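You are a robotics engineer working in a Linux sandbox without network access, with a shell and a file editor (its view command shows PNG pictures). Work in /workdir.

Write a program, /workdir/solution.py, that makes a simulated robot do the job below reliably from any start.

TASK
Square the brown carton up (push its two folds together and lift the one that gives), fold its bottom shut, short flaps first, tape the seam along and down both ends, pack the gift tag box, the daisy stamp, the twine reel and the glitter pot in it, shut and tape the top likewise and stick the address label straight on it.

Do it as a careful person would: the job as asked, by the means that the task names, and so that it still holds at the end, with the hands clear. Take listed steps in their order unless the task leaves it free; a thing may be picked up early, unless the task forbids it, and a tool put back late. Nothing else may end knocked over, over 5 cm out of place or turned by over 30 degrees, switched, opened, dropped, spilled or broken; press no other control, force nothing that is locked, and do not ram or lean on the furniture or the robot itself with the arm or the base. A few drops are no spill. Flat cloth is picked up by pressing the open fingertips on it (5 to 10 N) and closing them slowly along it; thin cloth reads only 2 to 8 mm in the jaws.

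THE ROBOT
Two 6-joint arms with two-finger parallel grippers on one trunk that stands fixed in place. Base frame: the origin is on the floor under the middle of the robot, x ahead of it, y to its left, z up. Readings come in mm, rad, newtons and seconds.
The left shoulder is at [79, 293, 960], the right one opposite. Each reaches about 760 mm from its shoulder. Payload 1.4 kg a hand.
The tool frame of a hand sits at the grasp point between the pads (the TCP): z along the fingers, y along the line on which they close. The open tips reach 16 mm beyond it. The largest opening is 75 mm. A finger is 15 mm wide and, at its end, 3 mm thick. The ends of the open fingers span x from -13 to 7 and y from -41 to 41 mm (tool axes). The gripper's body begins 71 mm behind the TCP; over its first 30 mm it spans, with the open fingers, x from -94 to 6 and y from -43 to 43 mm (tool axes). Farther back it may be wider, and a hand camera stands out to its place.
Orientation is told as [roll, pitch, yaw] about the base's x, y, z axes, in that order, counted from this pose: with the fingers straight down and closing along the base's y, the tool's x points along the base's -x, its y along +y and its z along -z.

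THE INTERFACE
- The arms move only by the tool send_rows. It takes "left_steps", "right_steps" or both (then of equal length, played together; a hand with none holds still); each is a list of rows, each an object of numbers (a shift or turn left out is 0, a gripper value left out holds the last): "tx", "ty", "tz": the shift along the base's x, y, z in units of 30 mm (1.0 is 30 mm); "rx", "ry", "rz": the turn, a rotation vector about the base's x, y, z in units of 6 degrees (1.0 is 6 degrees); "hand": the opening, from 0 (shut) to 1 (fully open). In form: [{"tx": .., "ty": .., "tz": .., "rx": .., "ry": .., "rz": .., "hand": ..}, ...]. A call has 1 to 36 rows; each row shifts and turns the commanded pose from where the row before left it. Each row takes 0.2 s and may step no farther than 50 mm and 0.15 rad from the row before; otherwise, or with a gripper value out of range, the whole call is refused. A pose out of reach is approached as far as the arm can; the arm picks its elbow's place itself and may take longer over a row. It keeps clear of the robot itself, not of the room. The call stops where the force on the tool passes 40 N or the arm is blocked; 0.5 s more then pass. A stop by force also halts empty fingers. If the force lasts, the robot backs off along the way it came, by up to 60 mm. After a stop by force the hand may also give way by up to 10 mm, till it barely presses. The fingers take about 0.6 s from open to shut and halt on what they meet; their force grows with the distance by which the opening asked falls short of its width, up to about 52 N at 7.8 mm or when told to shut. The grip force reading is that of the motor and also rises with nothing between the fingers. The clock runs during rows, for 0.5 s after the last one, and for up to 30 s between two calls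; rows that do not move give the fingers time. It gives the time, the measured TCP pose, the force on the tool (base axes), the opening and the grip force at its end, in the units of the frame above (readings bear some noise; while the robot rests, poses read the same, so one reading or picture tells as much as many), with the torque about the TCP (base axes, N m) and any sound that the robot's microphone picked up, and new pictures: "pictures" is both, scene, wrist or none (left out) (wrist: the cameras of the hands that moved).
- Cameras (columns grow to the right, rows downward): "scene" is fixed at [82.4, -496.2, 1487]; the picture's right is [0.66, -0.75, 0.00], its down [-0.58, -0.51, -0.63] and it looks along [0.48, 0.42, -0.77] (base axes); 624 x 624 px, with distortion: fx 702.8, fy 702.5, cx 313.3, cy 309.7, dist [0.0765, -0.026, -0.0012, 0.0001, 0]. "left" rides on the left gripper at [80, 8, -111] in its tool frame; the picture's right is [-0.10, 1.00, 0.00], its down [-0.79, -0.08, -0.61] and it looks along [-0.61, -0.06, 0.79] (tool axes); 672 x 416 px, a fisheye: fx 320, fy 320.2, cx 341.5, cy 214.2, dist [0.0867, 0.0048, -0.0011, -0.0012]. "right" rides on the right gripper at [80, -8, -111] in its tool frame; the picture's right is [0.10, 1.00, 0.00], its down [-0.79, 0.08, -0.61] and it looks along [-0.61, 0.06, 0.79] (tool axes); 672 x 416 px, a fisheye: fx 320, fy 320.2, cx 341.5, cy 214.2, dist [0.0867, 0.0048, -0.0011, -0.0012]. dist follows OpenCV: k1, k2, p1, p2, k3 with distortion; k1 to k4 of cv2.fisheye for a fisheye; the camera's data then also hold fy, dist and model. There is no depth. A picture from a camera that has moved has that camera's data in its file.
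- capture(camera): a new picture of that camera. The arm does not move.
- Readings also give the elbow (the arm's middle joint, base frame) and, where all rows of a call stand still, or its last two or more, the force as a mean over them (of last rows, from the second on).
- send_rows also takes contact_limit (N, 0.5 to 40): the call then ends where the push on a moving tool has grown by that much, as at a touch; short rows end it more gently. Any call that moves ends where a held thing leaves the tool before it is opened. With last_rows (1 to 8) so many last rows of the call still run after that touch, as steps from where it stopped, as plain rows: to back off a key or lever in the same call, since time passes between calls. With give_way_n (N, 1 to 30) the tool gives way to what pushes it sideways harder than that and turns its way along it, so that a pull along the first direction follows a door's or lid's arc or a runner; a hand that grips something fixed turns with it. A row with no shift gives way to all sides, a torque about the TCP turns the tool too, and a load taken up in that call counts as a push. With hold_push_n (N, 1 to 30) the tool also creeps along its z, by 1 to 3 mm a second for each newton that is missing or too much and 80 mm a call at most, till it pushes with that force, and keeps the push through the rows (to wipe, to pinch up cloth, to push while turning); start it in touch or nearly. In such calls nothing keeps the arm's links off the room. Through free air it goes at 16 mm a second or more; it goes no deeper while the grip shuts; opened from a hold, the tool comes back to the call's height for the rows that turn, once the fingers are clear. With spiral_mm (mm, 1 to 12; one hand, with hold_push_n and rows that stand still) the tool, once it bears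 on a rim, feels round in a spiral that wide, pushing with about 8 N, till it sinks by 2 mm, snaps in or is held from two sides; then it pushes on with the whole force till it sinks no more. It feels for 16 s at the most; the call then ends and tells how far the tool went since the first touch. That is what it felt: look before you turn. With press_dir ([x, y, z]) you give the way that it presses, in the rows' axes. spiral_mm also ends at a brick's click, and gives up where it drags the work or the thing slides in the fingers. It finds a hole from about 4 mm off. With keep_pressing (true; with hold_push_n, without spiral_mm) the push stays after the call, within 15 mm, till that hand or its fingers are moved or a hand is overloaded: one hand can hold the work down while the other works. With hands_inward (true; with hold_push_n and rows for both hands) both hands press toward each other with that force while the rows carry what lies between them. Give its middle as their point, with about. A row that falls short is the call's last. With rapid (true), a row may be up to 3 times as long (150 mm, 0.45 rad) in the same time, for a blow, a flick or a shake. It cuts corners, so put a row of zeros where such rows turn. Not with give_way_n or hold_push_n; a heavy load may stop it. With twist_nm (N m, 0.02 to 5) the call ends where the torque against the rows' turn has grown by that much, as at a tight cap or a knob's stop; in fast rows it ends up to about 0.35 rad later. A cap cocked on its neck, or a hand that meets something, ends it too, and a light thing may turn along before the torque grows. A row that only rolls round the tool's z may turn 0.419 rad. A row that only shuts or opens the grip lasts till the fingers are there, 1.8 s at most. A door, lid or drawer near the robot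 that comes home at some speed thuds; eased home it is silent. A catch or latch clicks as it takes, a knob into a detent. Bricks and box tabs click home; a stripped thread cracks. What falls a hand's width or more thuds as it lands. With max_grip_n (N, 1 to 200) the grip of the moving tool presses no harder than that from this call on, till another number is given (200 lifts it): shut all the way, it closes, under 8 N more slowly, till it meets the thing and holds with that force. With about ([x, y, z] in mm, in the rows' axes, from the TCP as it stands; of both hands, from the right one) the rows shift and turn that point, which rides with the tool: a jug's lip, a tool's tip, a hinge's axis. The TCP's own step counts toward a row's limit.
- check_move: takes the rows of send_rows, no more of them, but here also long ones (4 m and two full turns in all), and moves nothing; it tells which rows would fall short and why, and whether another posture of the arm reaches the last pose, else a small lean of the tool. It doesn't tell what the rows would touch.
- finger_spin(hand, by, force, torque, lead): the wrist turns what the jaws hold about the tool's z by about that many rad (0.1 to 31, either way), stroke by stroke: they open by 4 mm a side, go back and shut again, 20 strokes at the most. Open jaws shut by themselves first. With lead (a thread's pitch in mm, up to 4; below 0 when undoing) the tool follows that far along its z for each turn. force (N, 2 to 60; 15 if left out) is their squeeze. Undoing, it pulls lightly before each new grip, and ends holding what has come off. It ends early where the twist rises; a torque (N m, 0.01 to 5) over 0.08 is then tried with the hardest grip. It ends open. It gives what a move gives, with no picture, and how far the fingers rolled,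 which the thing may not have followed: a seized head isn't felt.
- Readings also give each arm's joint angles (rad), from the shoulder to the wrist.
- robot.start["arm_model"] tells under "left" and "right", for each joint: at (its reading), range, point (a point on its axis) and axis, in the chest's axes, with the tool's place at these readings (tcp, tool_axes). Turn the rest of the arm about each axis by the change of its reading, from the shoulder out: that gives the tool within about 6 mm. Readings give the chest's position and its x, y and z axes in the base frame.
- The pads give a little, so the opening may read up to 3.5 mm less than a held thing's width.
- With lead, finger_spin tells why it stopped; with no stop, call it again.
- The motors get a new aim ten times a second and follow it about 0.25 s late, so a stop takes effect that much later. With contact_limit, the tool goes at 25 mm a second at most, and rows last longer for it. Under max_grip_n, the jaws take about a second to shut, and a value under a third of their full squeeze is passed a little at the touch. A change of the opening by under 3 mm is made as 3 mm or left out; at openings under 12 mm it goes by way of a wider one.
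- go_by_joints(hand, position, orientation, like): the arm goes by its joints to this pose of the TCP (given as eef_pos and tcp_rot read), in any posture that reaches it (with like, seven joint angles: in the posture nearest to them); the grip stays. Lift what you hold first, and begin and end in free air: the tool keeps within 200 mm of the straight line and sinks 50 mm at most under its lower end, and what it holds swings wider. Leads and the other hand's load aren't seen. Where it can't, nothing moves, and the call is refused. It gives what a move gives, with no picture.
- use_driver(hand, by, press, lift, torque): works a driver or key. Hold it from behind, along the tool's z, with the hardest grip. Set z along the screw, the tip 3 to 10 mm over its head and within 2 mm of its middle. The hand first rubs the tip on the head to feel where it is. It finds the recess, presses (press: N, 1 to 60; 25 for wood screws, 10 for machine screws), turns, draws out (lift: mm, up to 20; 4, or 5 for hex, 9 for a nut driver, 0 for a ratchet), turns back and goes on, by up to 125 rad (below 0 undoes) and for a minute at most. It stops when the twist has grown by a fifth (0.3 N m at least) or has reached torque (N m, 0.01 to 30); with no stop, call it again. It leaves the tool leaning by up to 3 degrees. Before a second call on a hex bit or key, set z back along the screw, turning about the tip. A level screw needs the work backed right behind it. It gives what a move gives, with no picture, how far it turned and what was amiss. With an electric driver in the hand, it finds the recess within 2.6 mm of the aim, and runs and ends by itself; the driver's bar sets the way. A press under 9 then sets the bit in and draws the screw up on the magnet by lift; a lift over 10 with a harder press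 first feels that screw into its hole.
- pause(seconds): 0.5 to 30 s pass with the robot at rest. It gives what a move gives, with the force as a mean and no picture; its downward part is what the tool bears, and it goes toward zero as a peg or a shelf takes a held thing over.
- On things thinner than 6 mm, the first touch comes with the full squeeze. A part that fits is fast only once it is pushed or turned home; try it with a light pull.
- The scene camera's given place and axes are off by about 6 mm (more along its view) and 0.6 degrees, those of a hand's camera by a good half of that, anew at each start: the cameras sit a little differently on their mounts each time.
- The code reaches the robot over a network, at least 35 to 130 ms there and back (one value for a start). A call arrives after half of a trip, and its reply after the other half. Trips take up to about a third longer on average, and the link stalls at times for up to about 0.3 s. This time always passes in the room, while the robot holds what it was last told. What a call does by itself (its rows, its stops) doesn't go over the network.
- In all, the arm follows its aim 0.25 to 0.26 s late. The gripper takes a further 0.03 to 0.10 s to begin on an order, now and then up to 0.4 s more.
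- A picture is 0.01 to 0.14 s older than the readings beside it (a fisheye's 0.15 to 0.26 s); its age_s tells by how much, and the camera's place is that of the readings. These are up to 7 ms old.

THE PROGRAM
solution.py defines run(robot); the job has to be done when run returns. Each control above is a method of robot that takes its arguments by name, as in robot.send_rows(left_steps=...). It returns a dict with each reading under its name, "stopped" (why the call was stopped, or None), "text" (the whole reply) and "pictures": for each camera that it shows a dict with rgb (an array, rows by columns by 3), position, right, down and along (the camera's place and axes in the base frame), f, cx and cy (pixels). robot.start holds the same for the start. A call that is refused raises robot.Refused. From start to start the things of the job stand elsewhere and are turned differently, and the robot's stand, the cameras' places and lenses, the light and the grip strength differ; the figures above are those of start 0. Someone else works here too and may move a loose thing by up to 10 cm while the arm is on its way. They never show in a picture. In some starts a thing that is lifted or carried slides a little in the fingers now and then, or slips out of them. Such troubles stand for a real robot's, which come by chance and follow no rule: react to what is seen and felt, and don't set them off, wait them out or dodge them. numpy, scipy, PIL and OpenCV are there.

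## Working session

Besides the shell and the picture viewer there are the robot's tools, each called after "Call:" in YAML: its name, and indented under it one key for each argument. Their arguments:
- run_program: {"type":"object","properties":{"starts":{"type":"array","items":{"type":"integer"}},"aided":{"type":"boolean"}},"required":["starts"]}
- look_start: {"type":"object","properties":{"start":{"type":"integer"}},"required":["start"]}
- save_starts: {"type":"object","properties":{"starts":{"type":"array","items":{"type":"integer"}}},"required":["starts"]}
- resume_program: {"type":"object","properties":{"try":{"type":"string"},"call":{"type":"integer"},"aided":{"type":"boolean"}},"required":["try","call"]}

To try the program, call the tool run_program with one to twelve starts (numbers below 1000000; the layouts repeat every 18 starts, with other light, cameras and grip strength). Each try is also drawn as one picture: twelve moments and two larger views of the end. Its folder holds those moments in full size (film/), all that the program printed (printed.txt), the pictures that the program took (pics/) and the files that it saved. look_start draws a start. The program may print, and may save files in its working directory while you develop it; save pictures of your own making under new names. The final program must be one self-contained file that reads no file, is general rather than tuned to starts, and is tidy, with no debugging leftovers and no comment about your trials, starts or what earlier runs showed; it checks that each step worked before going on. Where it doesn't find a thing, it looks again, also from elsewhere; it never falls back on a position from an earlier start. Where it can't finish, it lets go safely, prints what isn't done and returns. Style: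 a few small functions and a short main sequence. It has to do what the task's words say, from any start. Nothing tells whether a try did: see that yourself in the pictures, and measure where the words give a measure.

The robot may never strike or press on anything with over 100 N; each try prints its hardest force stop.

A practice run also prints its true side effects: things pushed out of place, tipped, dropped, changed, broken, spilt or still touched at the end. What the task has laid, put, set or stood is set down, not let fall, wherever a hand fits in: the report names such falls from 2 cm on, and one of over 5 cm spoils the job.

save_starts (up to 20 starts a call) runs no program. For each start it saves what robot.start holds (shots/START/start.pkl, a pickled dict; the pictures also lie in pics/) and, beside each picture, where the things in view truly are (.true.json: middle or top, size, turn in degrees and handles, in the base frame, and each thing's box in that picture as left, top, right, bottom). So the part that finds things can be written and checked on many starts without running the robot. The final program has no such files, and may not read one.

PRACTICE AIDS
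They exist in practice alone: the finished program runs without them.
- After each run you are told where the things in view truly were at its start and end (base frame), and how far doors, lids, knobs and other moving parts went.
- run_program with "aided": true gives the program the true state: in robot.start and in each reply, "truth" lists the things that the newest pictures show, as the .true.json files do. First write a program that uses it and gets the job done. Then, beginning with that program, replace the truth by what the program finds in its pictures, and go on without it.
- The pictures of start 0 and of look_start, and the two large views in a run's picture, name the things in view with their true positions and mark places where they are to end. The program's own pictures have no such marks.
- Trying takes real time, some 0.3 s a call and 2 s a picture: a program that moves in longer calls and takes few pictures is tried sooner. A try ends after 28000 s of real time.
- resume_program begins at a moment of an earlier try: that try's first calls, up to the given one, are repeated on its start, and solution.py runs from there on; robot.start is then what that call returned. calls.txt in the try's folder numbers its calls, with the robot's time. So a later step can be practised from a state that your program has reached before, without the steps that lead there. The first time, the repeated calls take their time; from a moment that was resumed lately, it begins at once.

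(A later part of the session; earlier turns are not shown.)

```bash
cd /workdir && cat src/y_job.py src/z_run.py src/g_gun.py
```

```text
# ---------------------------------------------------------------- the job

def spots(rig, ideal, heading_at, height, outline=box(-78, 78, -108, 108), footing=vec([-70, 0], [0, -102], [0, 102]), count=14, rightmost=-150):
    """Free places for the carton with its footing on the table, unlike each other, those nearest to an ideal place and heading first."""
    places = apply(rig.mat, [(x, y, 0) for x in range(-190, 101, 10) for y in range(rightmost, 201, 10)])
    turns = vec(0, -12, 12, -24, 24)
    poses = pose(places[:, None], turn(Z, vec(*map(heading_at, places))[:, None] + turns)).reshape(-1, 4, 4)
    rim = np.concatenate([np.linspace(a, b, 6, endpoint=False) for a, b in zip(outline, np.roll(outline, 1, 0))])
    rim, feet = (points @ np.swapaxes(poses[:, :3, :2], 1, 2) + poses[:, None, :3, 3] + 15 * Z for points in (rim, footing))
    free = (apply(inv(rig.mat), feet)[..., 0].min(1) > TABLE_EDGE + 15) & (distances(rim, rig.fixtures(but=["table"])).min(1) > 25)
    costs = (np.linalg.norm(places[:, :2] - ideal, axis=1)[:, None] / 40 + np.abs(turns) / 12).ravel()
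    chosen = []
    for T in poses[free][np.argsort(costs[free])]:
        if len(chosen) < count and not any(within(T, other, 35, 10) for other in chosen):
            chosen.append(T)
    return [pose(height * Z) @ T for T in chosen]


def near_arm(rig):
    return min(rig.arms, key=lambda arm: np.linalg.norm(arm.base - apply(rig.mat, -150 * X)))


def squaring_spots(rig):
    return spots(rig, (400, -80), lambda place: np.mean([arm.bearing(place) for arm in rig.arms]) + 20, HALF[2] + FLAP)


def standing_spots(rig):
    return [T @ pose(R=turn(Z, -rig.carton.shear / 3)) for T in squaring_spots(rig)]


def survey(rig):
    """Finds the things of the job, with the arms out of the way."""
    mat = rig.mat
    rig.places.update(gun=mat @ pose((0, -320, 29)), feeder=mat @ pose((70, 310, 75)), tray=mat @ pose((-105, 320, 0)))
    rig.rest(*rig.arms)
    rig.places["leaflet"] = find_leaflet(rig.look(), mat)
    for name in ("gun", "feeder", "tray", *GOODS):
        rig.places.setdefault(name, rig.places["tray"] @ pose(4 * Z, turn(Z, 90)))
        seek(rig, name)
    rig.places["label"] = rig.places["feeder"]
    rig.carton = lying(mat @ pose((-55, 60, 0)), FLAT)


def seek(rig, name):
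    """Finds a thing with the scene camera, or else with a hand's camera from above."""
    if not find(rig, name):
        poses = pose(rig.places[name][:3, 3], DOWNWARD) @ pose((30, 0, -160))
        arm, plan = rig.either({arm: best(arm, poses[:, None], rig.around(arm), 1, 20 * DOWNWARD[:, 2, 2]) for arm in rig.arms})
        rig.travel(arm, plan[0])
        rig.expect(find(rig, name, arm), f"the {name} was not found")
        rig.rest(arm)


def lay_out(rig):
    """Draws the flat carton to a place where the hands can open it, unless it lies in one."""
    def trial(rig, front):
        rig.carton = lying(front, FLAT)
        open_up(rig)
        stand_up(rig, standing_spots(rig)[0])

    others = [T @ pose(75 * Y) for T in spots(rig, (410, -210), lambda _: heading(rig.mat) / 3, 0, box(-112, 112, -166, 166), vec([-30, -35], [-60, 180]), 20)]
    for enough in (0.1, -0.6, -1.4):
        front = underside(rig.carton)
        goal = rehearsed(rig, [front] + others, trial, enough)
        if within(front, goal, 12, 4):
            break
        drag_flat(rig, goal)
        locate(rig)
        others = [goal]


def erect(rig):
    locate(rig, shears=UNSQUARED)
    if not rig.carton.stands() and rig.carton.shear < -62:
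        if rig.carton.shear < -80:
            lay_out(rig)
        open_up(rig)
        locate(rig, shears=UNSQUARED)
        rig.expect(rig.carton.shear > -62, "the carton did not open")


def stand(rig):
    erect(rig)
    if not rig.carton.stands():
        stand_up(rig, rehearsed(rig, standing_spots(rig), stand_up))
        locate(rig, shears=UNSQUARED[1:])
        rig.expect(rig.carton.stands(), "the carton fell back")


def fold_both_shorts(rig):
    """Folds the short flaps that are still up, the far hand's first."""
    for side in (near_arm(rig).sign, -near_arm(rig).sign):
        if rig.carton.folds["short", side, 1] < 20 and not rig.packed:
            bend(rig, "short", side)
            locate(rig)
        if rig.carton.folds["short", side, 1] < 76:
            fold_down(rig, side)
            locate(rig)
            rig.expect(rig.carton.folds["short", side, 1] >= 76, "a short flap sprang back")


def square_up(rig):
    locate(rig, shears=[rig.carton.shear + more for more in (0, -12, 12)])
    if abs(rig.carton.shear) > 5:
        square(rig, rehearsed(rig, squaring_spots(rig), square))
        locate(rig, shears=range(-24, 17, 8))
        rig.expect(abs(rig.carton.shear) < 5, "the carton did not stay square")


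def fold_shorts(rig):
    def trial(rig, spot):
        shift(rig, spot)
        fold_both_shorts(rig)

    locate(rig)
    if abs(rig.carton.shear) > 8 and rig.carton.is_tube():
        square_up(rig)
    arm = near_arm(rig)
    options = spots(rig, (400, -80 * arm.sign), lambda place: arm.bearing(place) - 20 * arm.sign, rig.carton.T[2, 3] - TABLE)
    shift(rig, rehearsed(rig, [rig.carton.T] * within(rig.carton.T, options[0], 80, 30) + options, trial, 0.4))
    fold_both_shorts(rig)


def ready_gun(rig):
    """Moves the lying gun till the hand can take it for work."""
    for _ in range(3):
        if plan_work_grip(rig, rig.places["gun"])[1] < 0:
            swing_gun(rig, *gun_berths(rig))


def fold_both_longs(rig):
    for side in (-1, 1):
        if rig.carton.folds["long", side, 1] < 20:
            bend(rig, "long", side)
            locate(rig)
    press_long(rig)


def run_tape(rig):
    lift_gun(rig)
    tape(rig)
    put_back(rig, rig.right)
    rig.rest(rig.right)


def fold_longs(rig):
    def trial(rig, spot):
        shift(rig, spot)
        ready_gun(rig)
        fold_both_longs(rig)
        run_tape(rig)
        if rig.packed:
            lay_label(rig)

    locate(rig)
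    if min(rig.carton.folds["long", side, 1] for side in (1, -1)) < 20:
        shift(rig, rehearsed(rig, spots(rig, (455, -120), lambda place: rig.right.bearing(place) + 27, rig.carton.T[2, 3] - TABLE, count=24, rightmost=-30), trial, 0.8))
    ready_gun(rig)
    fold_both_longs(rig)


def tape_end(rig):
    ready_gun(rig)
    locate(rig)
    run_tape(rig)
    locate(rig)
    rig.expect(rig.robot is None or tape_shown(rig.look(), rig.carton) > 0.4, "the tape does not cover the seam")


def turn_over(rig):
    def trial(rig, spot):
        tip_over(rig, spot)
        stand_up(rig, on_bottom(spot))

    locate(rig)
    if rig.carton.folds["long", 1, 1] > 45:
        rig.turning_spot = rehearsed(rig, spots(rig, (470, -90), lambda place: rig.right.bearing(place) + 42, 78, box(-60, 135, -108, 108), vec([-55, 0], [0, -102], [0, 102])), trial, 0.5)
        tip_over(rig, rig.turning_spot)
        locate(rig)
    if not rig.carton.stands():
        stand_up(rig, on_bottom(rig.turning_spot))
        locate(rig)
    rig.expect(rig.carton.stands() and rig.carton.folds["long", 1, 1] < 45, "the carton did not turn over")


def pack_goods(rig):
    def trial(rig, spot):
        shift(rig, spot)
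        for _ in GOODS:
            pack(rig, arm, next_good(rig))

    arm = near_arm(rig)
    locate(rig)
    if not rig.packed:
        shift(rig, rehearsed(rig, spots(rig, (425, -215 * arm.sign), arm.bearing, TOP), trial, 0.8))
    while len(rig.packed) < len(GOODS):
        locate(rig)
        find(rig, next_good(rig))
        pack(rig, arm, next_good(rig))


def return_gun(rig):
    seek(rig, "gun")
    home, offsets = rig.homes["gun"], vec(*itertools.product((0, -15, -28, 15), (0, -15, 15), (0, -10, -18, 10)))
    for _ in range(3):
        if not within(rig.places["gun"], home, 40, 24):
            swing_gun(rig, home @ flat_pose(*offsets.T, 0), np.abs(offsets).sum(1) / 5)
    rig.expect(within(rig.places["gun"], home, 40, 24), "the tape gun is not back in its place")


def stick_label(rig):
    locate(rig)
    seek(rig, "feeder")
    lay_label(rig)
    locate(rig)
    rig.places["label"] = rig.carton.T @ LABEL_PLACE
    rig.expect(find(rig, "label", reach=60), "the label is not on the carton")
    note("label at", apply(inv(rig.carton.T), rig.places["label"][:3, 3]), heading(inv(rig.carton.T) @ rig.places["label"]))
    smooth_down(rig, rig.places.pop("label"))
    snap(rig, "labelled")


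STEPS = [("measure the cameras and arms", calibrate), ("find the things", survey), ("open the carton", erect), ("stand it up", stand),
         ("square it", square_up), ("fold the bottom's short flaps", fold_shorts),
         ("fold the bottom's long flaps", fold_longs), ("tape the bottom", tape_end), ("turn the carton over", turn_over),
         ("pack the goods", pack_goods), ("fold the top's short flaps", fold_shorts), ("fold the top's long flaps", fold_longs),
         ("tape the top", tape_end), ("stick the label on", stick_label), ("put the tape gun back", return_gun)]


def withdraw(rig):
    """Sets down what the hands hold, lets go and takes the arms out of the way."""
    for arm in rig.arms:
        try:
            arm.accept()
            if arm.load and arm.width > 10:
                put_back(rig, arm)
            elif arm.load:
                rig.places[arm.load] = pose((arm.goal - arm.taken_at)[:3, 3] * (1, 1, 0)) @ arm.taken_at @ inv(arm.grip)
            arm.unload()
            rig.grip({arm: min(arm.width / 75 + 0.3, 1)}, max_grip_n=200)
            if rig.places:
                rig.follow({arm: [lifted(arm.goal)]}, speed=15)
                arm.accept()
                rig.rest(arm)
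        except Exception as trouble:
            print(f"The {arm.side} arm could not withdraw: {trouble}.")


def persist(rig, step, tries=5):
    """Does a step, and begins it anew if something goes wrong, making do with less room each time. Tells whether it was done."""
    for attempt in range(tries):
        rig.least = -2.5 - 1.5 * attempt
        try:
            step(rig)
            return True
        except Exception as trouble:
            print(f"Trouble: {trouble}.")
            troubled(rig, trouble)
            withdraw(rig)
    return False


def run(robot):
    rig = Rig(robot)
    for k, (_, step) in enumerate(STEPS):
        if not persist(rig, step):
            print("Not done:", ", ".join(words for words, _ in STEPS[k:]) + ".")
            if rig.homes and step is not return_gun:
                persist(rig, return_gun, 1)
            return
    print("The carton is packed, taped and labelled.")


# ---------------------------------------------------------------- the tape gun

ROLLER, ROLL = vec(142, -48, 0), vec(37, 12, 0)
GUN = vec(*[[x, -16, 0, 19] for x in range(-140, -20, 25)], *[[37 + 28 * np.cos(a), 12 + 28 * np.sin(a), 0, 32] for a in np.arange(7) * 0.9],
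          [100, 0, 0, 27], [120, -30, 14, 14], [120, -30, -14, 14], [142, -48, 14, 13], [142, -48, -14, 13])


def gun_grip(at, lean, slant=0):
    """The hand's pose on the handle, in the gun's frame: leaning toward the roll, with the camera behind."""
    return pose((at, -16, -6 + lean / 5.5), turn(Z, slant) @ facing(turn(Y, -lean) @ -Z, -X))


WORK_GRIP = gun_grip(-42, 0) @ pose(R=turn(Z, 180))


def gun_on_seam(y, z, degrees):
    """The gun's pose in the carton's frame, with its roller at y, z and its nose pointing at an angle from the seam."""
    nose = turn(X, degrees) @ Y
    R = np.column_stack([nose, np.cross(nose, X), -X])
    return pose(vec(0, y, z) - R @ ROLLER, R)


def hold_gun(arm, grip):
    """Tells the arm that it holds the gun by this grip."""
    arm.load, arm.grip, arm.taken_at = "gun", grip, arm.goal
    arm.held = np.column_stack([apply(inv(grip), GUN[:, :3]), GUN[:, 3]])
    arm.weight, arm.weight_at, arm.point = 4.0, apply(inv(grip), (25, 0, 0)), apply(inv(grip), ROLLER)


def gun_room(rig, guns):
    """How far the gun in these poses stays from other things, and its weight from the table's edge."""
    bodies = (guns[..., None, :, :] @ pose(GUN[:, :3]))[..., :3, 3]
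    gaps = distances(bodies, rig.fixtures(*rig.carton.blocks(), but=("table", "gun"))) - GUN[:, 3]
    return np.minimum(gaps.min(-1), (inv(rig.mat) @ guns[..., None, :, :] @ pose(vec(0, 50)[:, None] * X))[..., 0, 3].min(-1) - TABLE_EDGE - 18)


def down_to_work_grip(rig, places):
    grips = above(rig.right, places @ WORK_GRIP, 0, 12)
    return np.stack([above(rig.right, grips, 60), grips], -3)


def gun_berths(rig):
    """Places for the lying gun from which the hand can take it for work, and what each costs."""
    grid = itertools.product(range(-245, 101, 12), range(-420, -59, 18), range(-132, 133, 12))
    places = rig.mat @ flat_pose(*vec(*grid).T, 29) @ pose(-WORK_GRIP[:3, 3] * (1, 1, 0))
    places = places[rig.right.margin(places @ WORK_GRIP) > -0.5]
    places = places[gun_room(rig, places) > 12]
    ways = down_to_work_grip(rig, places)
    marks = rate(rig.right, ways, rig.fixtures(*rig.carton.blocks(), but=["gun"]), 0.8)
    inward = (inv(rig.mat) @ places[:, None] @ pose(GUN[:, :3]))[..., 1, 3].max(1) + MAT[1] + 30
    costs = np.array([gap(rig.places["gun"], place) @ (0.04, 0.04) for place in places]) + np.maximum(inward, 0) / 10 - np.minimum(marks, 4)
    costs += 60 * np.linalg.norm(ways[:, 1, :2, 2], axis=1)
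    order = np.argsort(costs + 999 * (marks < 1.5))[:min(80, (marks >= 1.5).sum())]
    if not len(order):
        raise Trouble("there is no place from which the tape gun can be taken")
    return places[order], costs[order] - costs[order[0]]


def take_gun(rig, way_to):
    """Takes the gun by its handle, on a way that depends on its place. Returns that way.
    A handle that is met aslant is held lightly at first, so that the gun can swing into line."""
    arm = rig.right
    way = reach_for(rig, arm, "gun", way_to, 0.8)
    grip = inv(rig.places["gun"]) @ way[1]
    askew = np.cross(grip[:3, 1], Y * np.sign(grip[1, 1]))
    slant = np.degrees(np.arcsin(abs(askew[2])))
    rig.move({arm: way[1]}, speed=15, within=1.5)
    rig.grip({arm: 0}, rows=7, max_grip_n=14 if slant > 5 else 200)
    note("gun width", arm.width, slant)
    rig.expect(19 < arm.width < 26 + slant, "the fingers missed the tape gun's handle")
    rig.homes.setdefault("gun", rig.places.pop("gun"))
    hold_gun(arm, pose(grip[:3, 3], Rotation.from_rotvec(np.arcsin(askew)).as_matrix() @ grip[:3, :3]))
    return way


def swing_gun(rig, places, costs):
    """Takes the lying gun with the camera behind it, and slides it to the best of these places, or else to one on the way there.
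    Held by the very end of its handle, it can neither be raised nor turned far."""
    arm, shares = rig.right, vec(0, 0, 0, 0.33, 0.67, 1, 1, 1)
    options = vec(*itertools.product((-70, -95, -120), (0, 15, 30, 45), [0]), *itertools.product((-138, -147), (45, 55, 60), (0, -12, -24, -36)))
    by_end = options[:, 0] < -125
    grips = np.array([gun_grip(at, lean, slant * (shares == 0)) @ pose(-(10 + lean) * vec(1, 0, 0, 0, 0, 0, 0, 0.3)[:, None] * Z) for at, lean, slant in options])
    lifts = pose(np.where(by_end[:, None], vec(45, -3, -3, -3, -3, -3, -3, 40), vec(45, 0, 8, 8, 8, 8, 0, 40))[..., None] * Z)
    places = np.concatenate([places, rig.mat @ flat_pose(*vec(*itertools.product((-130, -190), (-250, -310), (-30, -10))).T, 29)])
    costs = np.r_[costs, np.full(8, 40)]

    def way_to(start):
        guns = np.array([slide(start, place, shares) for place in places])
        tight = 5 * np.maximum(8 - gun_room(rig, guns[:, 3:6]).min(1), 0)
        moves = vec(*[gap(start, place) for place in places])
        totals = (costs + tight + 100 * (costs == 40) * (moves[:, 0] < 60))[:, None] + 80 * (moves[:, 1:] > 45) * by_end - options @ (0.1, 0, 0.2)
        paths = (lifts @ guns[:, None] @ grips).reshape(-1, 8, 4, 4)
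        paths[:, -1] = above(arm, paths[:, -1], 0)
        return rig.choose(arm, paths, rig.carton.blocks(), 0.8, totals.ravel(), ["gun"])

    way = take_gun(rig, way_to)
    arm.weight *= arm.grip[0, 3] > -125
    rig.go({arm: way[2:4]}, speed=10)
    rig.go({arm: way[4:-1]}, speed=10, max_grip_n=200)
    rig.move({arm: way[-2]}, speed=6, within=8)
    set_free(rig, arm, 0.8, way[-1])
    rig.rest(arm)
    seek(rig, "gun")


def plan_work_grip(rig, place):
    return best(rig.right, down_to_work_grip(rig, place[None]), rig.fixtures(*rig.carton.blocks(), but=["gun"]), 0.8)


def lift_gun(rig):
    take_gun(rig, lambda place: rig.adopt(rig.right, *plan_work_grip(rig, place)))
    rig.move({rig.right: above(rig.right, rig.right.goal, 30)}, speed=10)


def hold_seam(rig):
    """Closes both long flaps with the left hand's fingers, drawing them together toward the seam."""
    arm, carton = rig.left, rig.carton
    lean, y = vec(*itertools.product(range(10, 61, 5), (50, 75))).T
    axes = carton.T[:3, :3] @ turn(X, -lean) @ facing(-Z, Y)
    paths = touch(apply(carton.T, y[:, None, None] * Y + (TOP + vec(72, 35, 15, 0))[:, None] * Z), Z, axes[:, None])[0]
    shut = carton.moved()
    shut.folds.update({(kind, side, 1): 90 for kind, side in PANELS})
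    plan = rig.choose(arm, paths, shut.blocks() + arm_blocks(rig.right), 1, weakness(arm, paths[:, -1], 14) + y / 25)
    rig.travel(arm, plan[0], within=2)
    for T, press, opening in zip([*plan[1:], plan[-1]], (2, 5, 7, 11), (1, 0.7, 0.4, 0.3)):
        arm.opening = opening
        rig.work({arm: [(T, -press * Z)]}, most=3)
    carton.folds, rig.unsure = shut.folds, [("long", 1), ("long", -1)]


def steady(rig, stops, press):
    """Presses the left hand's fingertips on the taped top, clear of the gun's further way."""
    guns = rig.carton.T @ np.array([gun_on_seam(*stop[:3]) for stop in stops[::2]])
    things = [part for T in guns for part in blocks_of("gun", T) + arm_blocks(rig.right, T @ rig.right.grip, 0.3)]
    press_top(rig, rig.left, vec(*[(x, y, x / 9) for x in (0, 20, 40, 60) for y in (-60, -30, 0, 30, 60)]), press, things)


def roll(rig, stops, backing=0.0, press=0.0, speed=6, most=3):
    """Takes the roller through stops (y, z, the nose's angle, push along y, push along z). The left hand may back the carton and press on it."""
    (left, right), carton = rig.arms, rig.carton
    pushes = vec(*[(0, *stop[3:]) for stop in stops]) @ carton.T[:3, :3].T
    paths = {right: list(zip(rig.choose(right, carton.T @ np.array([[gun_on_seam(*stop[:3]) for stop in stops]]) @ right.grip, [], 0.3), pushes))}
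    if backing:
        paths[left] = [(left.goal, -backing * push * (1, 1, 0) - press * Z) for push in pushes]
    rig.work(paths, speed, within=4, most=most, helper=left)
    gunlog(rig)


def tape(rig):
    """Runs the gun up the right end, along the seam and down the left end, and cuts the tape there."""
    (left, right), carton = rig.arms, rig.carton
    end, top, low = HALF[1] + 12, TOP + 11, TOP - 48
    rig.travel(right, carton.T @ gun_on_seam(-end - 45, low, 268) @ right.grip, speed=25)
    hold_seam(rig)
    rig.sounds = ""
    for push in (6.5, 9):
        if not rig.heard("rip"):
            rig.move({right: carton.T @ gun_on_seam(-end - 10, low, 268) @ right.grip}, speed=10, within=2)
            roll(rig, [(-end, low, 268, 0, 0), (-end, low, 268, push, 0), (-end, TOP - 16, 264, push, 0), (-end, TOP - 14, 264, 0, 0)], 0.6, 14)
            snap(rig, "wall")
            glance(rig)
    rig.expect(rig.heard("rip"), "the tape did not take hold")
    roll(rig, [(-end - 2, TOP + 5, 260, 0, 0), (-end + 8, top + 3, 258, 0, 0), (-99, top + 1, 256, 1, -1), (-91, top, 255, 1, -4), (-89, top, 255, 0.5, -11)], most=5)
    snap(rig, "corner")
    lift_off(rig, left)
    roll(rig, [(y, top, 243 - y / 8, 0.5, -11) for y in (-55, -10, 35, 80)], speed=10)
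    snap(rig, "along")
    rig.expect(not rig.heard("snap"), "the tape has parted")
    glance(rig)
    stops = [(80, top, 233, 0, -11), (96, top, 230, 0.5, -9), (104, top, 229, 0.5, -2), (end + 3, top - 3, 228, 0.5, 0), (end + 4, TOP - 14, 226, 0, -0.5),
             (end, TOP - 16, 225, -6, 0), (end, low, 224, -6, -0.5), (end, low, 240, -5, 0), (end, low, 255, -3, 0), (end + 30, low + 10, 255, 0, 0)]
    steady(rig, stops, 25)
    roll(rig, stops[1:5])
    roll(rig, stops[5:7], 0.5, 25)
    snap(rig, "down")
    for _ in range(3):
        if not rig.heard("snap"):
            roll(rig, stops[7:9], 0.5, 25)
    roll(rig, stops[9:], 0.5, 25)
    snap(rig, "cut")
    rig.expect(rig.heard("snap"), "the tape was not cut")
    rig.unsure = []
    lift_off(rig, left)
```

```bash
cd /workdir && cat src/f_a_model.py src/f_c_fold.py
```

```text
# ---------------------------------------------------------------- the carton

HALF = vec(78.5, 108.5, 51)
BOARD, FLAP, SLOT, TOP = 3.5, 76.0, 6.0, 53.0
FLAT, OPENED = -86.5, -48.5
UNSQUARED = (FLAT, -77, -67, -57.5, OPENED, -40)
PANELS = list(itertools.product(("short", "long"), (1, -1)))


class Carton:
    """The opened carton. Its frame sits in the middle: x across the seam, y along it, z to the end that is worked on."""

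    def __init__(self, T, shear=0.0, folds=None):
        self.T, self.shear = T, shear
        self.folds = folds or {(kind, side, end): 0.0 for kind, side in PANELS for end in (1, -1)}

    def moved(self, T=None, shear=None):
        return Carton(self.T if T is None else T, self.shear if shear is None else shear, dict(self.folds))

    def stands(self):
        return abs(self.T[2, 2]) > 0.5

    def is_tube(self):
        return max(self.folds.values()) < 20

    def wall(self, kind, side):
        """A wall's frame: x along it, y out of its outer face, z to the end that is worked on."""
        slant = turn(Z, self.shear)
        if kind == "short":
            return self.T @ pose(side * (HALF[1] - BOARD / 2) * Y, slant @ turn(Z, 90 - 90 * side))
        return self.T @ pose(slant @ X * side * (HALF[0] - BOARD / 2), turn(Z, -90 * side))

    def flap(self, kind, side, angle=None, end=1):
        """A flap's frame: x along its crease, y out of its outer face, z to its free edge."""
        crease = pose((HALF[2] - 4 * (kind == "short")) * Z, turn(X, self.folds[kind, side, end] if angle is None else angle))
        return self.wall(kind, side) @ pose(R=turn(Y, 90 - 90 * end)) @ crease

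    def blocks(self, but=()):
        parts = []
        for kind, side in PANELS:
            wall = vec(HALF[0], BOARD / 2, HALF[2] - 4) if kind == "short" else vec(HALF[1], BOARD / 2, HALF[2])
            parts.append(block(self.wall(kind, side), -wall, wall))
            parts += [block(self.flap(kind, side, end=end), (SLOT - wall[0], -BOARD / 2, 0), (wall[0] - SLOT, BOARD / 2, FLAP))
                      for end in (1, -1) if (kind, side, end) not in but]
        return parts


def lying(front, shear):
    """The carton on its side, given the place of the wall that lies on the mat."""
    return Carton(front @ pose(BOARD / 2 * Z, turn(Y, -90)) @ pose(turn(Z, shear) @ X * (HALF[0] - BOARD / 2)), shear)


def underside(carton):
    """The place of the wall on which a lying carton rests."""
    return carton.T @ inv(lying(np.eye(4), carton.shear).T)


# ---------------------------------------------------------------- working the carton

def drag_flat(rig, goal):
    """Presses a hand on each half of the flat carton and draws it to a place."""
    fronts, plans, others = slide(underside(rig.carton), goal, (0, 0, 0.25, 0.5, 0.75, 1)), {}, []
    for arm in rig.arms:
        points = vec(*[[(x, -75 - arm.sign * y, z) for z in (50, 11, 11, 11, 11, 11)] for x, y in ((0, 105), (-40, 105), (-40, 65), (-40, 140))])
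        paths = (fronts @ touch(points[:, None], Z, STEEP[:, None])[0]).reshape(-1, 6, 4, 4)
        slants = np.maximum(paths[:, 1, 2, 2] + 0.7, 0)  # The flanks of the fingers are smooth: only their ends hold.
        plans[arm] = rig.choose(arm, paths, others, 0, 2 * weakness(arm, paths[:, 1], 10) + 60 * slants + np.repeat((0, 1, 3, 2), len(STEEP)))
        others = [(T, half + 15) for T, half in arm_blocks(arm, plans[arm], 0)]
    rig.grip({arm: 0 for arm in rig.arms})
    approach(rig, plans)
    rig.move({arm: plan[1] for arm, plan in plans.items()}, speed=10)
    pulls = {arm: 2.5 * unit((plan[-1] - plan[1])[:3, 3] + 0.1 * Z) for arm, plan in plans.items()}
    rig.work({arm: [(T, share * pulls[arm] - 7 * Z) for T, share in zip(plan[1:], (0, 1, 1, 1, 1))] for arm, plan in plans.items()}, most=5, across=True)
    rig.go({arm: [(arm.now(), -7 * Z), arm.now(), pose(45 * Z) @ arm.now()] for arm in rig.arms}, speed=15)
    rig.carton.T = lying(goal, rig.carton.shear).T
    rig.rest(*rig.arms)


def plan_opening(rig, angles):
    """The ways of a hand at each fold as the carton opens by these angles, and the places of the wall that stays on the mat."""
    (left, right), front = rig.arms, underside(rig.carton)
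    widest = np.maximum.accumulate(angles)
    late, ups = np.interp(widest, (55, 97), (0, 1)), np.interp(widest[3:], (35, 62), (0, 26))
    fronts = front @ pose(late[:, None] * (np.clip(410 - front[0, 3], 0, 35), -60, 0))
    folds = (fronts @ pose((0, -105, BOARD), turn(X, -angles)) @ pose(-153.5 * Y))[:, :3, 3]
    # Where the fold juts out over the table's edge, the fingers push it with their roots: so the wrist gives less.
    deep = 50 * (apply(inv(rig.mat), folds[0])[0] < TABLE_EDGE - 20)
    right.point = TIP - deep * Z
    tips = folds - np.r_[16, 14, np.full(11, 8), 20, 35][:, None] * front[:3, 1] + np.r_[45, np.interp(angles[1:], (2, 60), (-6, -10))][:, None] * Z
    leans, yaws, more, overs = vec(*itertools.product(range(-20, 61, 5), range(-30, 31, 10), (0, 15), (10, 18))).T[..., None]
    paths = tip_at(tips, front[:3, :3] @ turn(Y, -leans - more * late) @ turn(X, -overs) @ facing(-Z, Y) @ turn(Z, yaws)) @ pose(deep * (1 - late)[:, None] * Z)
    costs = (np.abs(leans) + np.abs(yaws) + more + 2 * overs)[:, 0] / 5 + 2 * weakness(right, paths[:, 4], 25, front[:3, 1])
    plans = {right: rig.choose(right, paths, [], 0, costs)}
    stops = vec([0, 122, 55], [0, 117, 4], [0, 110, 0], *[[0, 106 - up / slope, up] for up, slope in zip(ups, np.tan(np.radians(widest[3:])))])
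    leans, unders, yaws = vec(*itertools.product(range(5, 51, 5), range(15, 41, 5), range(-40, 41, 10))).T[..., None]
    axes = turn(X, -18 * late) @ turn(Y, -leans) @ turn(X, -unders) @ facing(-Z, -X) @ turn(Z, yaws)
    paths = tip_at((fronts @ pose(stops))[:, :3, 3], front[:3, :3] @ axes)
    # The fingertip's low corner should lead, and meet the fold at the height of its crease.
    leads, heights = 15 * axes[:, 0, 1, 0] * np.sign(axes[:, 0, 2, 0]), 6 * np.abs(axes[:, 0, 2, 1])
    costs = np.abs(leans - 15)[:, 0] / 5 + 4 * np.abs(heights - 3.2) + 2 * np.abs(leads - 3.5) + 2 * weakness(left, paths[:, 4], 22, front[:3, 1])
    merit, mark, path = best(left, paths, rig.fixtures(*lying(fronts, angles - 90).blocks()), 0, costs)
    plans[left] = rig.adopt(left, merit, min(mark, np.interp(merit - mark, (70, 90), (-1.4, 0.2)) if mark > 0 else mark - 1.4), path)
    return plans, fronts


def open_up(rig):
    """Pushes the two folds of the flat carton together and raises the one that gives."""
    flat = rig.carton.shear < -80
    angles = np.maximum(vec(2, 2, 2, 3, 5, 12, 24, 35, 48, 62, 78, 97, 70, 45, 25), 0 if flat else rig.carton.shear + 90)
    (left, right), (plans, fronts) = rig.arms, plan_opening(rig, angles)
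    inward = fronts[0, :3, 1]
    most = min(arm.strength(arm.joints(plans[arm][4])[0], inward) + 4 * (arm is left) for arm in rig.arms)
    note("strength", *[arm.strength(arm.joints(plans[arm][4])[0], inward).round() for arm in rig.arms], *[(fronts[0, :3, :3].T @ plans[arm][4][:3, :3])[1, k] for arm, k in ((left, 0), (right, 2))])
    rig.adopt(right, 0, (most - 21) / 4, None)
    pushes = np.minimum(vec(0, 0, 4, 14, 25, 25, 21, 12, 6, 3, 2, 2, 0, 0, 0), most if flat else 8)[:, None]
    presses = np.r_[0, 0, np.full(6, 7), np.zeros(7)][:, None]
    forces = {right: pushes * (fronts[0, :3, :3] @ turn(X, -angles / 3) @ Y), left: -(0.9 * pushes + 1) * inward - presses * Z}

    def advance(steps, speed):
        rig.go({arm: list(zip(plans[arm][steps], forces[arm][steps])) for arm in rig.arms}, speed)
        brief(rig, "open", left.force, right.force, "%.1f" % np.linalg.norm(apply(left.now(), TIP) - apply(right.now(), right.point)))
        return np.linalg.norm(apply(left.now(), TIP) - apply(right.now(), right.point))

    rig.grip({left: 0, right: 0})
    approach(rig, plans, None)
    rig.move({arm: pose(10 * Z) @ plans[arm][1] for arm in rig.arms}, speed=15)
    rig.move({arm: plans[arm][1] for arm in rig.arms}, speed=3, within=1.5)
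    rig.go({left: [(plans[left][2], -7 * Z)]}, speed=5)
    note("left tip", left.lag()[0])
    plans[left][2:, 2, 3] -= np.clip(left.lag()[0][2], -4, 4)
    advance([2, 3], 4)
    for _ in range(4):
        opened = advance([4] * 15, 4) - advance([5] * 8 + [6], 4) > 4 or not flat
        if opened:
            break
    for steps, speed in (([7, 8], 4), ([9, 10, 11], 6), ([12, 13, 14], 15)) if opened else (([4, 3, 2, 1], 6),):
        advance(steps, speed)
    rig.move({arm: pose(40 * Z - 25 * arm.sign * inward) @ arm.goal for arm in rig.arms})
    right.unload()
    rig.expect(opened, "the carton's folds did not give")
    rig.carton = lying(fronts[-1], OPENED)


def stand_up(rig, goal):
    """Takes the lying carton by its upper flap, draws its far lower edge to the goal while raising it, and rolls it upright over that edge."""
    carton = rig.carton
    edge = pose((inv(carton.T) @ carton.flap("long", -1, end=-1) @ pose(FLAP * Z * (carton.folds["long", -1, -1] < 45)))[:3, 3])
    tilts, lifts = vec(0, 0, 0, 12, 25, 38, 50, 61, 72, 72, 81, 90, 90, 90), vec(0, 0, 0, 0, 0, 3, 7, 10, 12, 6, 3, 0, 0, 0)
    start = carton.T @ edge @ pose(R=turn(Y, 90))
    end = goal @ pose(R=turn(Z, 180 * (goal[:3, 1] @ start[:3, 1] < 0))) @ edge
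    stages = carton.moved(pose(lifts[:, None] * Z) @ slide(start, end, np.minimum(tilts / 72, 1)) @ pose(R=turn(Y, tilts - 90)) @ inv(edge))
    paths, costs = [], []
    for first, last, along, yaw, roll in itertools.product((-15, -25, -35, -45), (-4, 4, 12), (-60, -40, -20, 0), range(-50, 51, 10), (0, 180)):
        flaps = stages.flap("long", 1, np.interp(tilts, (0, 72, 90), (first, -6, last)))
        flaps[:3] = pose(vec([-45, 0, 8], [-10, 0, -0.5 * abs(first)], [0, 0, 0]) @ start[:3, :3].T) @ flaps[:3]
        flaps[-1] = flaps[-1] @ pose((0, 0, 55))
        heights = 35 + max(-first - 25, 0) * (tilts > 0)
        paths.append(flaps @ pose(along * X + heights[:, None] * Z, turn(Y, yaw) @ turn(X, 180) @ turn(Z, roll)))
        costs.append(abs(first) / 5 + (last + abs(along) / 2 + abs(yaw) / 2) / 12)
    blocks, openings = rig.fixtures(*stages.blocks(but=[("long", 1, 1)])), np.r_[0.8, 0.8, np.zeros(10), 0.6, 0.6]
    arm, plan = rig.either({arm: best(arm, np.array(paths), blocks, openings, np.array(costs)) for arm in rig.arms})
    rig.rest(rig.other(arm))
    pinch(rig, {arm: plan}, 0.8, 3)
    rig.or_else, carton.T = [carton.moved()], goal
    rig.go({arm: plan[3:9]}, speed=12)
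    brief(rig, "raised", arm.lag()[0])
    rig.go({arm: [(T, -press * Z) for T, press in zip(plan[9:-1], (0, 1, 3, 4))]}, speed=10)
    brief(rig, "stood", arm.lag()[0])
    release(rig, {arm: plan[-1]}, 0.6)


def pinches(rig, arm, stages, kind, side, things=()):
    """A plan to take an upright flap from above, to keep hold of it through the carton's stages, and to let go."""
    paths, costs = [], []
    middle = 0 if kind == "short" else side * arm.sign * 55
    bends = (0, -7, -14) if np.any(np.greater(stages.shear, 20)) else (0,)
    for bend, height, along, yaw, roll in itertools.product(bends, (52, 62), (-30, -15, 0, 15, 30), range(-60, 61, 10), (0, 180)):
        grips = stages.flap(kind, side, stages.folds[kind, side, 1] + bend * np.clip(stages.shear / 40, 0, 1)) @ pose((middle + along, 0, height), turn(Y, yaw) @ turn(X, 180) @ turn(Z, roll))
        grips[[0, -1]] = lifted(grips[[0, -1]])
        paths.append(grips)
        costs.append((abs(along) + abs(yaw) / 2 - 2 * bend + height) / 12)
    openings = np.r_[0.5, 0.5, np.zeros(len(grips) - 4), 0.5, 0.5]
    return best(arm, np.array(paths), rig.fixtures(*stages.blocks(but=[(kind, side, 1)]), *things), openings, np.array(costs))


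def pinch(rig, plans, opening=0.5, steps=2):
    """Takes hold of flaps as the first poses of each hand's plan tell."""
    rig.grip({arm: opening for arm in plans})
    approach(rig, plans)
    rig.go({arm: plan[1:steps] for arm, plan in plans.items()}, speed=10)
    rig.grip({arm: 0 for arm in plans}, rows=5)
    note("pinched", [arm.width for arm in plans])
    rig.expect(all(1 < arm.width < 8 for arm in plans), "the fingers missed the flap")
    for arm in plans:
        arm.taken_at = arm.goal


def release(rig, goals, opening=0.5):
    """Ends all pushing, opens the hands and takes them to these poses."""
    rig.go({arm: [arm.goal] for arm in goals})
    for arm in goals:
        arm.unload()
    rig.grip({arm: opening for arm in goals})
    rig.move(goals, speed=15, within=6)


def square(rig, spot, past=57):
    """Takes both short flaps, bends the carton so far past square that it stays square, and sets it on the spot."""
    carton, over = rig.carton, -past * np.sign(rig.carton.shear)
    shears = np.r_[[carton.shear] * 2, np.linspace(carton.shear, over, 7), over / 2, 0, 0, 0]
    places = slide(carton.T @ pose(R=turn(Z, carton.shear / 2)), spot, np.r_[0, 0, 0, 0.4, 0.8, np.ones(8)]) @ pose(R=turn(Z, -shears / 2))
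    places[:, 2, 3] += np.r_[0, 0, np.full(9, 10), -3, -3]
    plans, others = {}, []
    for arm in rig.arms:
        plans[arm] = rig.adopt(arm, *pinches(rig, arm, carton.moved(places, shears), "short", -arm.sign, others))
        others = [(T, half + 15) for T, half in arm_blocks(arm, plans[arm], 0.5)]
    pinch(rig, plans)
    rig.go({arm: plan[2:9] for arm, plan in plans.items()}, speed=12)
    rig.go({arm: plan[9:-1] for arm, plan in plans.items()}, speed=12)
    carton.T, carton.shear = spot, 0.0
    release(rig, {arm: plan[-1] for arm, plan in plans.items()})


def hold(rig, arms, flaps, spot):
    """The one of these hands that does it best pinches one of these flaps. Returns it, and its way to draw the carton square and to the spot."""
    stages = rig.carton.moved(slide(rig.carton.T, spot, (0, 0, 0.25, 0.5, 0.75, 1, 1)), rig.carton.shear * vec(1, 1, 0.5, 0, -0.2, -0.2, -0.2))
    arm, plan = rig.either({arm: max([pinches(rig, arm, stages, *flap) for flap in flaps], key=lambda plan: plan[0]) for arm in arms})
    rig.rest(rig.other(arm))
    pinch(rig, {arm: plan})
    return arm, plan


def shift(rig, spot):
    """Draws the carton to a spot by its upright flaps, in two goes if it has to turn far. While no flap is folded, it takes both hands to keep it square."""
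    for goal in slide(rig.carton.T, spot, [1] if within(rig.carton.T, spot, 999, 60) else [0.3, 1]):
        if within(rig.carton.T, goal, 12, 4):
            continue
        if rig.carton.is_tube():
            square(rig, goal, 0)
        else:
            arm, plan = hold(rig, rig.arms, [flap for flap in PANELS if rig.carton.folds[(*flap, 1)] < 20], goal)
            rig.go({arm: plan[2:-1]}, speed=12)
            rig.work({arm: [(plan[-2], np.zeros(3))]}, most=2)
            rig.carton.T = goal
            release(rig, {arm: plan[-1]})
        locate(rig)


def sweep(rig, arm, kind, side, angles, things, radius=58):
    """The best plan for shut fingers to come to a flap, to sweep it through these angles and to draw back."""
    frames, options = rig.carton.flap(kind, side, angles), []
    stages = rig.carton.moved()
    stages.folds[kind, side, 1] = angles + 2
    for along in (0, -20, 20) if kind == "short" else (0,):
        points = (frames @ pose(vec([along, 20, radius + 15], *[[along, 2, radius]] * (len(angles) - 2), [along, 22, radius])))[:, :3, 3]
        poses, slopes = touch(points, frames[:, :3, 1], DOWNWARD[:, None])
        rises = -DOWNWARD[..., 2] @ frames[:, :3, 2].T
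        poses[..., :3, 3] += (np.maximum(-slopes, 0) * (FLAP - radius) / np.maximum(rises, 0.3))[..., None] * frames[:, :3, 1]
        costs = abs(along) / 100 + 12 * np.maximum(np.interp(angles, (40, 80), (0.25, 0.1)) - slopes, 0)
        options.append(smoothest(arm, poses, rig.fixtures(*stages.blocks(), *things), 0, costs))
        if options[-1][1] > 2:
            break
    return max(options, key=lambda option: option[0])


def bend(rig, kind, side):
    """Pinches a flap, bends it part of the way down and lets its crease set."""
    carton, first = rig.carton, rig.carton.folds[kind, side, 1]
    last = 56 if kind == "short" else 48
    angles, folded = vec(first, first, 20, 35, last, 0.56 * last, 0.56 * last), carton.moved()
    folded.folds[kind, side, 1] = angles
    places = list(itertools.product(range(-60, 61, 30) if kind == "long" else range(-40, 41, 20), range(-50, 51, 10), [61]))
    places += [(end * along, end * yaw, height) for end, along, yaw, height in itertools.product((1, -1), (92, 100), range(0, 101, 5), (50, 61, 68)) if kind == "long"]
    grips = np.array([pose((along, 0, height), turn(Y, yaw) @ turn(X, 180) @ turn(Z, roll)) for along, yaw, height in places for roll in (0, 180)])
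    paths = carton.flap(kind, side, angles) @ grips[:, None] @ pose(-np.r_[38, np.zeros(5), 38][:, None] * Z)
    blocks = rig.fixtures(*folded.blocks(but=[(kind, side, 1)]))
    costs = np.abs(grips[:, 0, 3]) / 10 * (kind == "short") + np.abs(grips[:, 2, 3] - 61) / 4 + (np.abs(grips[:, 0, 3]) > 95)
    arm, plan = rig.either({arm: best(arm, paths, blocks, np.r_[0.45, 0.45, 0, 0, 0, 0.35, 0.35], costs) for arm in rig.arms})
    rig.rest(rig.other(arm))
    pinch(rig, {arm: plan}, 0.45)
    arm.point = apply(inv(plan[1]) @ carton.flap(kind, side), (0, 0, 0))
    rig.worked_on({(kind, side): angles[-1]})
    rig.go({arm: [(T, -6 * Z) for T in plan[1:5]]}, speed=12)
    rig.wait(6)
    snap(rig, "bent")
    rig.go({arm: [(plan[5], -4 * Z)]}, speed=12)
    rig.expect(arm.width > 1, "the flap slipped from the fingers")
    if kind == "long":
        rig.unsure = []
    release(rig, {arm: plan[-1]}, 0.35)


def fold_down(rig, side):
    """Sweeps a short flap down and lets its crease set, while the other hand holds the carton."""
    carton, arm, other = rig.carton, rig.arms[side < 0], rig.arms[side > 0]
    _, holding = hold(rig, [other], [("short", -side)] if carton.folds["short", -side, 1] < 20 else [("long", 1), ("long", -1)], carton.T)
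    first, carton.shear = carton.folds["short", side, 1], 0.0
    angles = np.r_[first, np.linspace(first, 150, int(10 - first // 15)), 112, 90]
    plan = rig.adopt(arm, *sweep(rig, arm, "short", side, angles, arm_blocks(other)))
    rig.grip({arm: 0})
    rig.travel(arm, plan[0], within=2)
    pushes = -carton.flap("short", side, angles)[:, :3, 1] * np.interp(angles - first, (0, 15 + first, 90), (0, 3.5, 4.5))[:, None]
    backing = 2 * carton.wall("short", side)[:3, 1] * (first < 20) - pushes * (1, 1, 0) - 13 * Z
    rig.worked_on({("short", side): 88})
    rig.work({arm: list(zip(plan, pushes))[1:-2], other: [(holding[min(k + 2, 5)], push) for k, push in enumerate(backing[1:-2])]}, within=7, helper=other)
    rig.wait(5)
    snap(rig, "folded")
    rig.go({arm: plan[-2:], other: [other.goal] * 2}, speed=12)
    rig.rest(arm)
    release(rig, {other: holding[-1]})


def press_long(rig):
    """Presses both long flaps down together, a hand on each, so that the carton stays where it is, and lets their creases set."""
    carton, paths, others = rig.carton, {}, []
    rig.grip({arm: 0 for arm in rig.arms})
    for arm in rig.arms:
        first = carton.folds["long", -arm.sign, 1]
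        angles = np.r_[first - 4, np.linspace(first - 2, 90, 5), 70, 52]
        for beyond in (0, 25, 50):
            option = sweep(rig, arm, "long", -arm.sign, angles, [block(carton.T, (beyond * arm.sign, -400, TOP + 15), (400 * arm.sign, 400, 600)), *others])
            if option[1] > 2.5:
                break
        plan = rig.adopt(arm, *option)
        others = arm_blocks(arm, plan, 0) if beyond else []
        approach(rig, {arm: plan})
        paths[arm] = list(zip(plan, -carton.flap("long", -arm.sign, angles)[:, :3, 1] * (0.6, 0.6, 1) * vec(0, 0, 3, 6, 8, 10, 0, 0)[:, None]))
    rig.worked_on({("long", 1): 52, ("long", -1): 52})
    rig.work({arm: path[1:-2] for arm, path in paths.items()}, most=3)
    rig.wait(7)
    snap(rig, "pressed")
    flat = all(abs(arm.lag()[0][2]) < 14 for arm in rig.arms)
    rig.go({arm: path[-2:] for arm, path in paths.items()}, speed=12)
    rig.rest(*rig.arms)
    rig.expect(flat, "a long flap did not go down")
    rig.unsure = []


def press_top(rig, arm, places, press, things):
    """Presses shut fingertips on the taped top, at one of the places (x, y, cost) where they are clear of these things."""
    points = places[:, None, None] * (1, 1, 0) + (TOP + vec(35, 0))[:, None] * Z
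    paths = touch(apply(rig.carton.T, points), Z, STEEP[:, None])[0].reshape(-1, 2, 4, 4)
    plan = rig.choose(arm, paths, things + rig.carton.blocks(), 0, np.repeat(places[:, 2], len(STEEP)) + weakness(arm, paths[:, -1], press))
    rig.grip({arm: 0})
    rig.travel(arm, plan[0], within=2)
    rig.go({arm: [plan[1], (plan[1], -press * Z)]}, speed=10)


def lift_off(rig, arm):
    rig.go({arm: [arm.goal, pose(45 * Z) @ arm.goal]}, speed=15)
    rig.rest(arm)


def on_bottom(spot):
    return flat_pose(*spot[:2, 3], heading(spot), TABLE + TOP)


def tip_over(rig, spot):
    """Takes the carton between two fingertips and tips it on to its right side. The right hand lets it down and slips out."""
    (left, right), carton = rig.arms, rig.carton
    tilts = vec(0, 0, 0, 0, 10, 20, 30, 40, 50, 60, 70, 76, 82, 87, 90, 90)
    levels = slide(carton.T, spot, np.minimum(tilts / 60, 1))
    frames = levels @ pose(R=turn(Y, -tilts))
    frames[:, 2, 3] = TABLE + (HALF[2] + FLAP) * np.cos(np.radians(tilts)) + HALF[0] * np.sin(np.radians(tilts))
    stages, normals = carton.moved(frames), frames[:, :3, 0]
    outs, squeezes = HALF[0] + np.r_[30, 6, np.zeros(13), 30], vec(0, 0, 0, 6.5, 6.5, 6.5, 6, 5, 4, 3.5, 3.5, 4, 4, 4, 4, 0)
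    points = frames[:, :3, 3] + 18 * frames[:, :3, 2]
    tips = points - (outs + 3)[:, None] * normals
    tips[-5:] = (frames[-5:] @ pose((-HALF[0], 0, TOP)))[:, :3, 3] + vec(32, 30, 12, -15, -40)[:, None] * spot[:3, 0]
    tips[-5:, 2] = TABLE + vec(24, 7, 6, 6, 15)
    paths, costs = [], []
    for first, least, yaw, side in itertools.product((10, 20, 30), (8, 13, 18), range(-50, 51, 10), (1, -1)):
        dips = np.interp(tilts, (20, 60, 70, 76, 82), (first, least, least, 22, 32))
        paths.append(tip_at(tips, levels[:, :3, :3] @ turn(Z, yaw) @ turn(Y, dips) @ facing(X, side * Y)))
        costs.append(abs(yaw) / 15 + first / 20 + least / 2)
    plans = {right: rig.choose(right, np.array(paths), carton.moved(np.concatenate([frames[:9], pose(999 * Z) @ frames[9:]])).blocks(), 0, np.array(costs))}
    poses, slopes = touch(points + outs[:, None] * normals, normals, DOWNWARD[:, None])
    plans[left] = rig.adopt(left, *smoothest(left, poses, rig.fixtures(*stages.blocks()), 0, 10 * np.maximum(0.2 - slopes, 0), 3))
    rig.grip({left: 0, right: 0})
    approach(rig, plans)
    rig.move({arm: plan[1] for arm, plan in plans.items()}, speed=12, within=2)
    forces = {left: -squeezes[:, None] * normals, right: (squeezes * np.interp(tilts, (70, 82), (1, 0)))[:, None] * normals}
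    for _ in range(2):
        rig.go({arm: [(plan[3], forces[arm][3])] for arm, plan in plans.items()}, speed=10)
        play = (left.lag()[0] - right.lag()[0]) @ normals[0]
        note("play", play)
        plans[left][2:-1, :3, 3] -= np.clip(play, 0, 8) * normals[2:-1]
    paths = {arm: list(zip(plan, forces[arm])) for arm, plan in plans.items()}
    rig.carton = Carton(frames[-1] @ pose(R=turn(X, 180)), carton.shear, {(kind, side, -end): angle for (kind, side, end), angle in carton.folds.items()})
    rig.or_else = [carton, rig.carton.moved(on_bottom(spot))]
    rig.work({arm: path[3:11] for arm, path in paths.items()}, within=9, most=4, across=True)
    for k in range(11, len(tilts)):
        rig.go({arm: [path[k]] for arm, path in paths.items()}, speed=10)
        brief(rig, tilts[k], *[arm.lag()[0] for arm in rig.arms])
    rig.rest(right, left)
```

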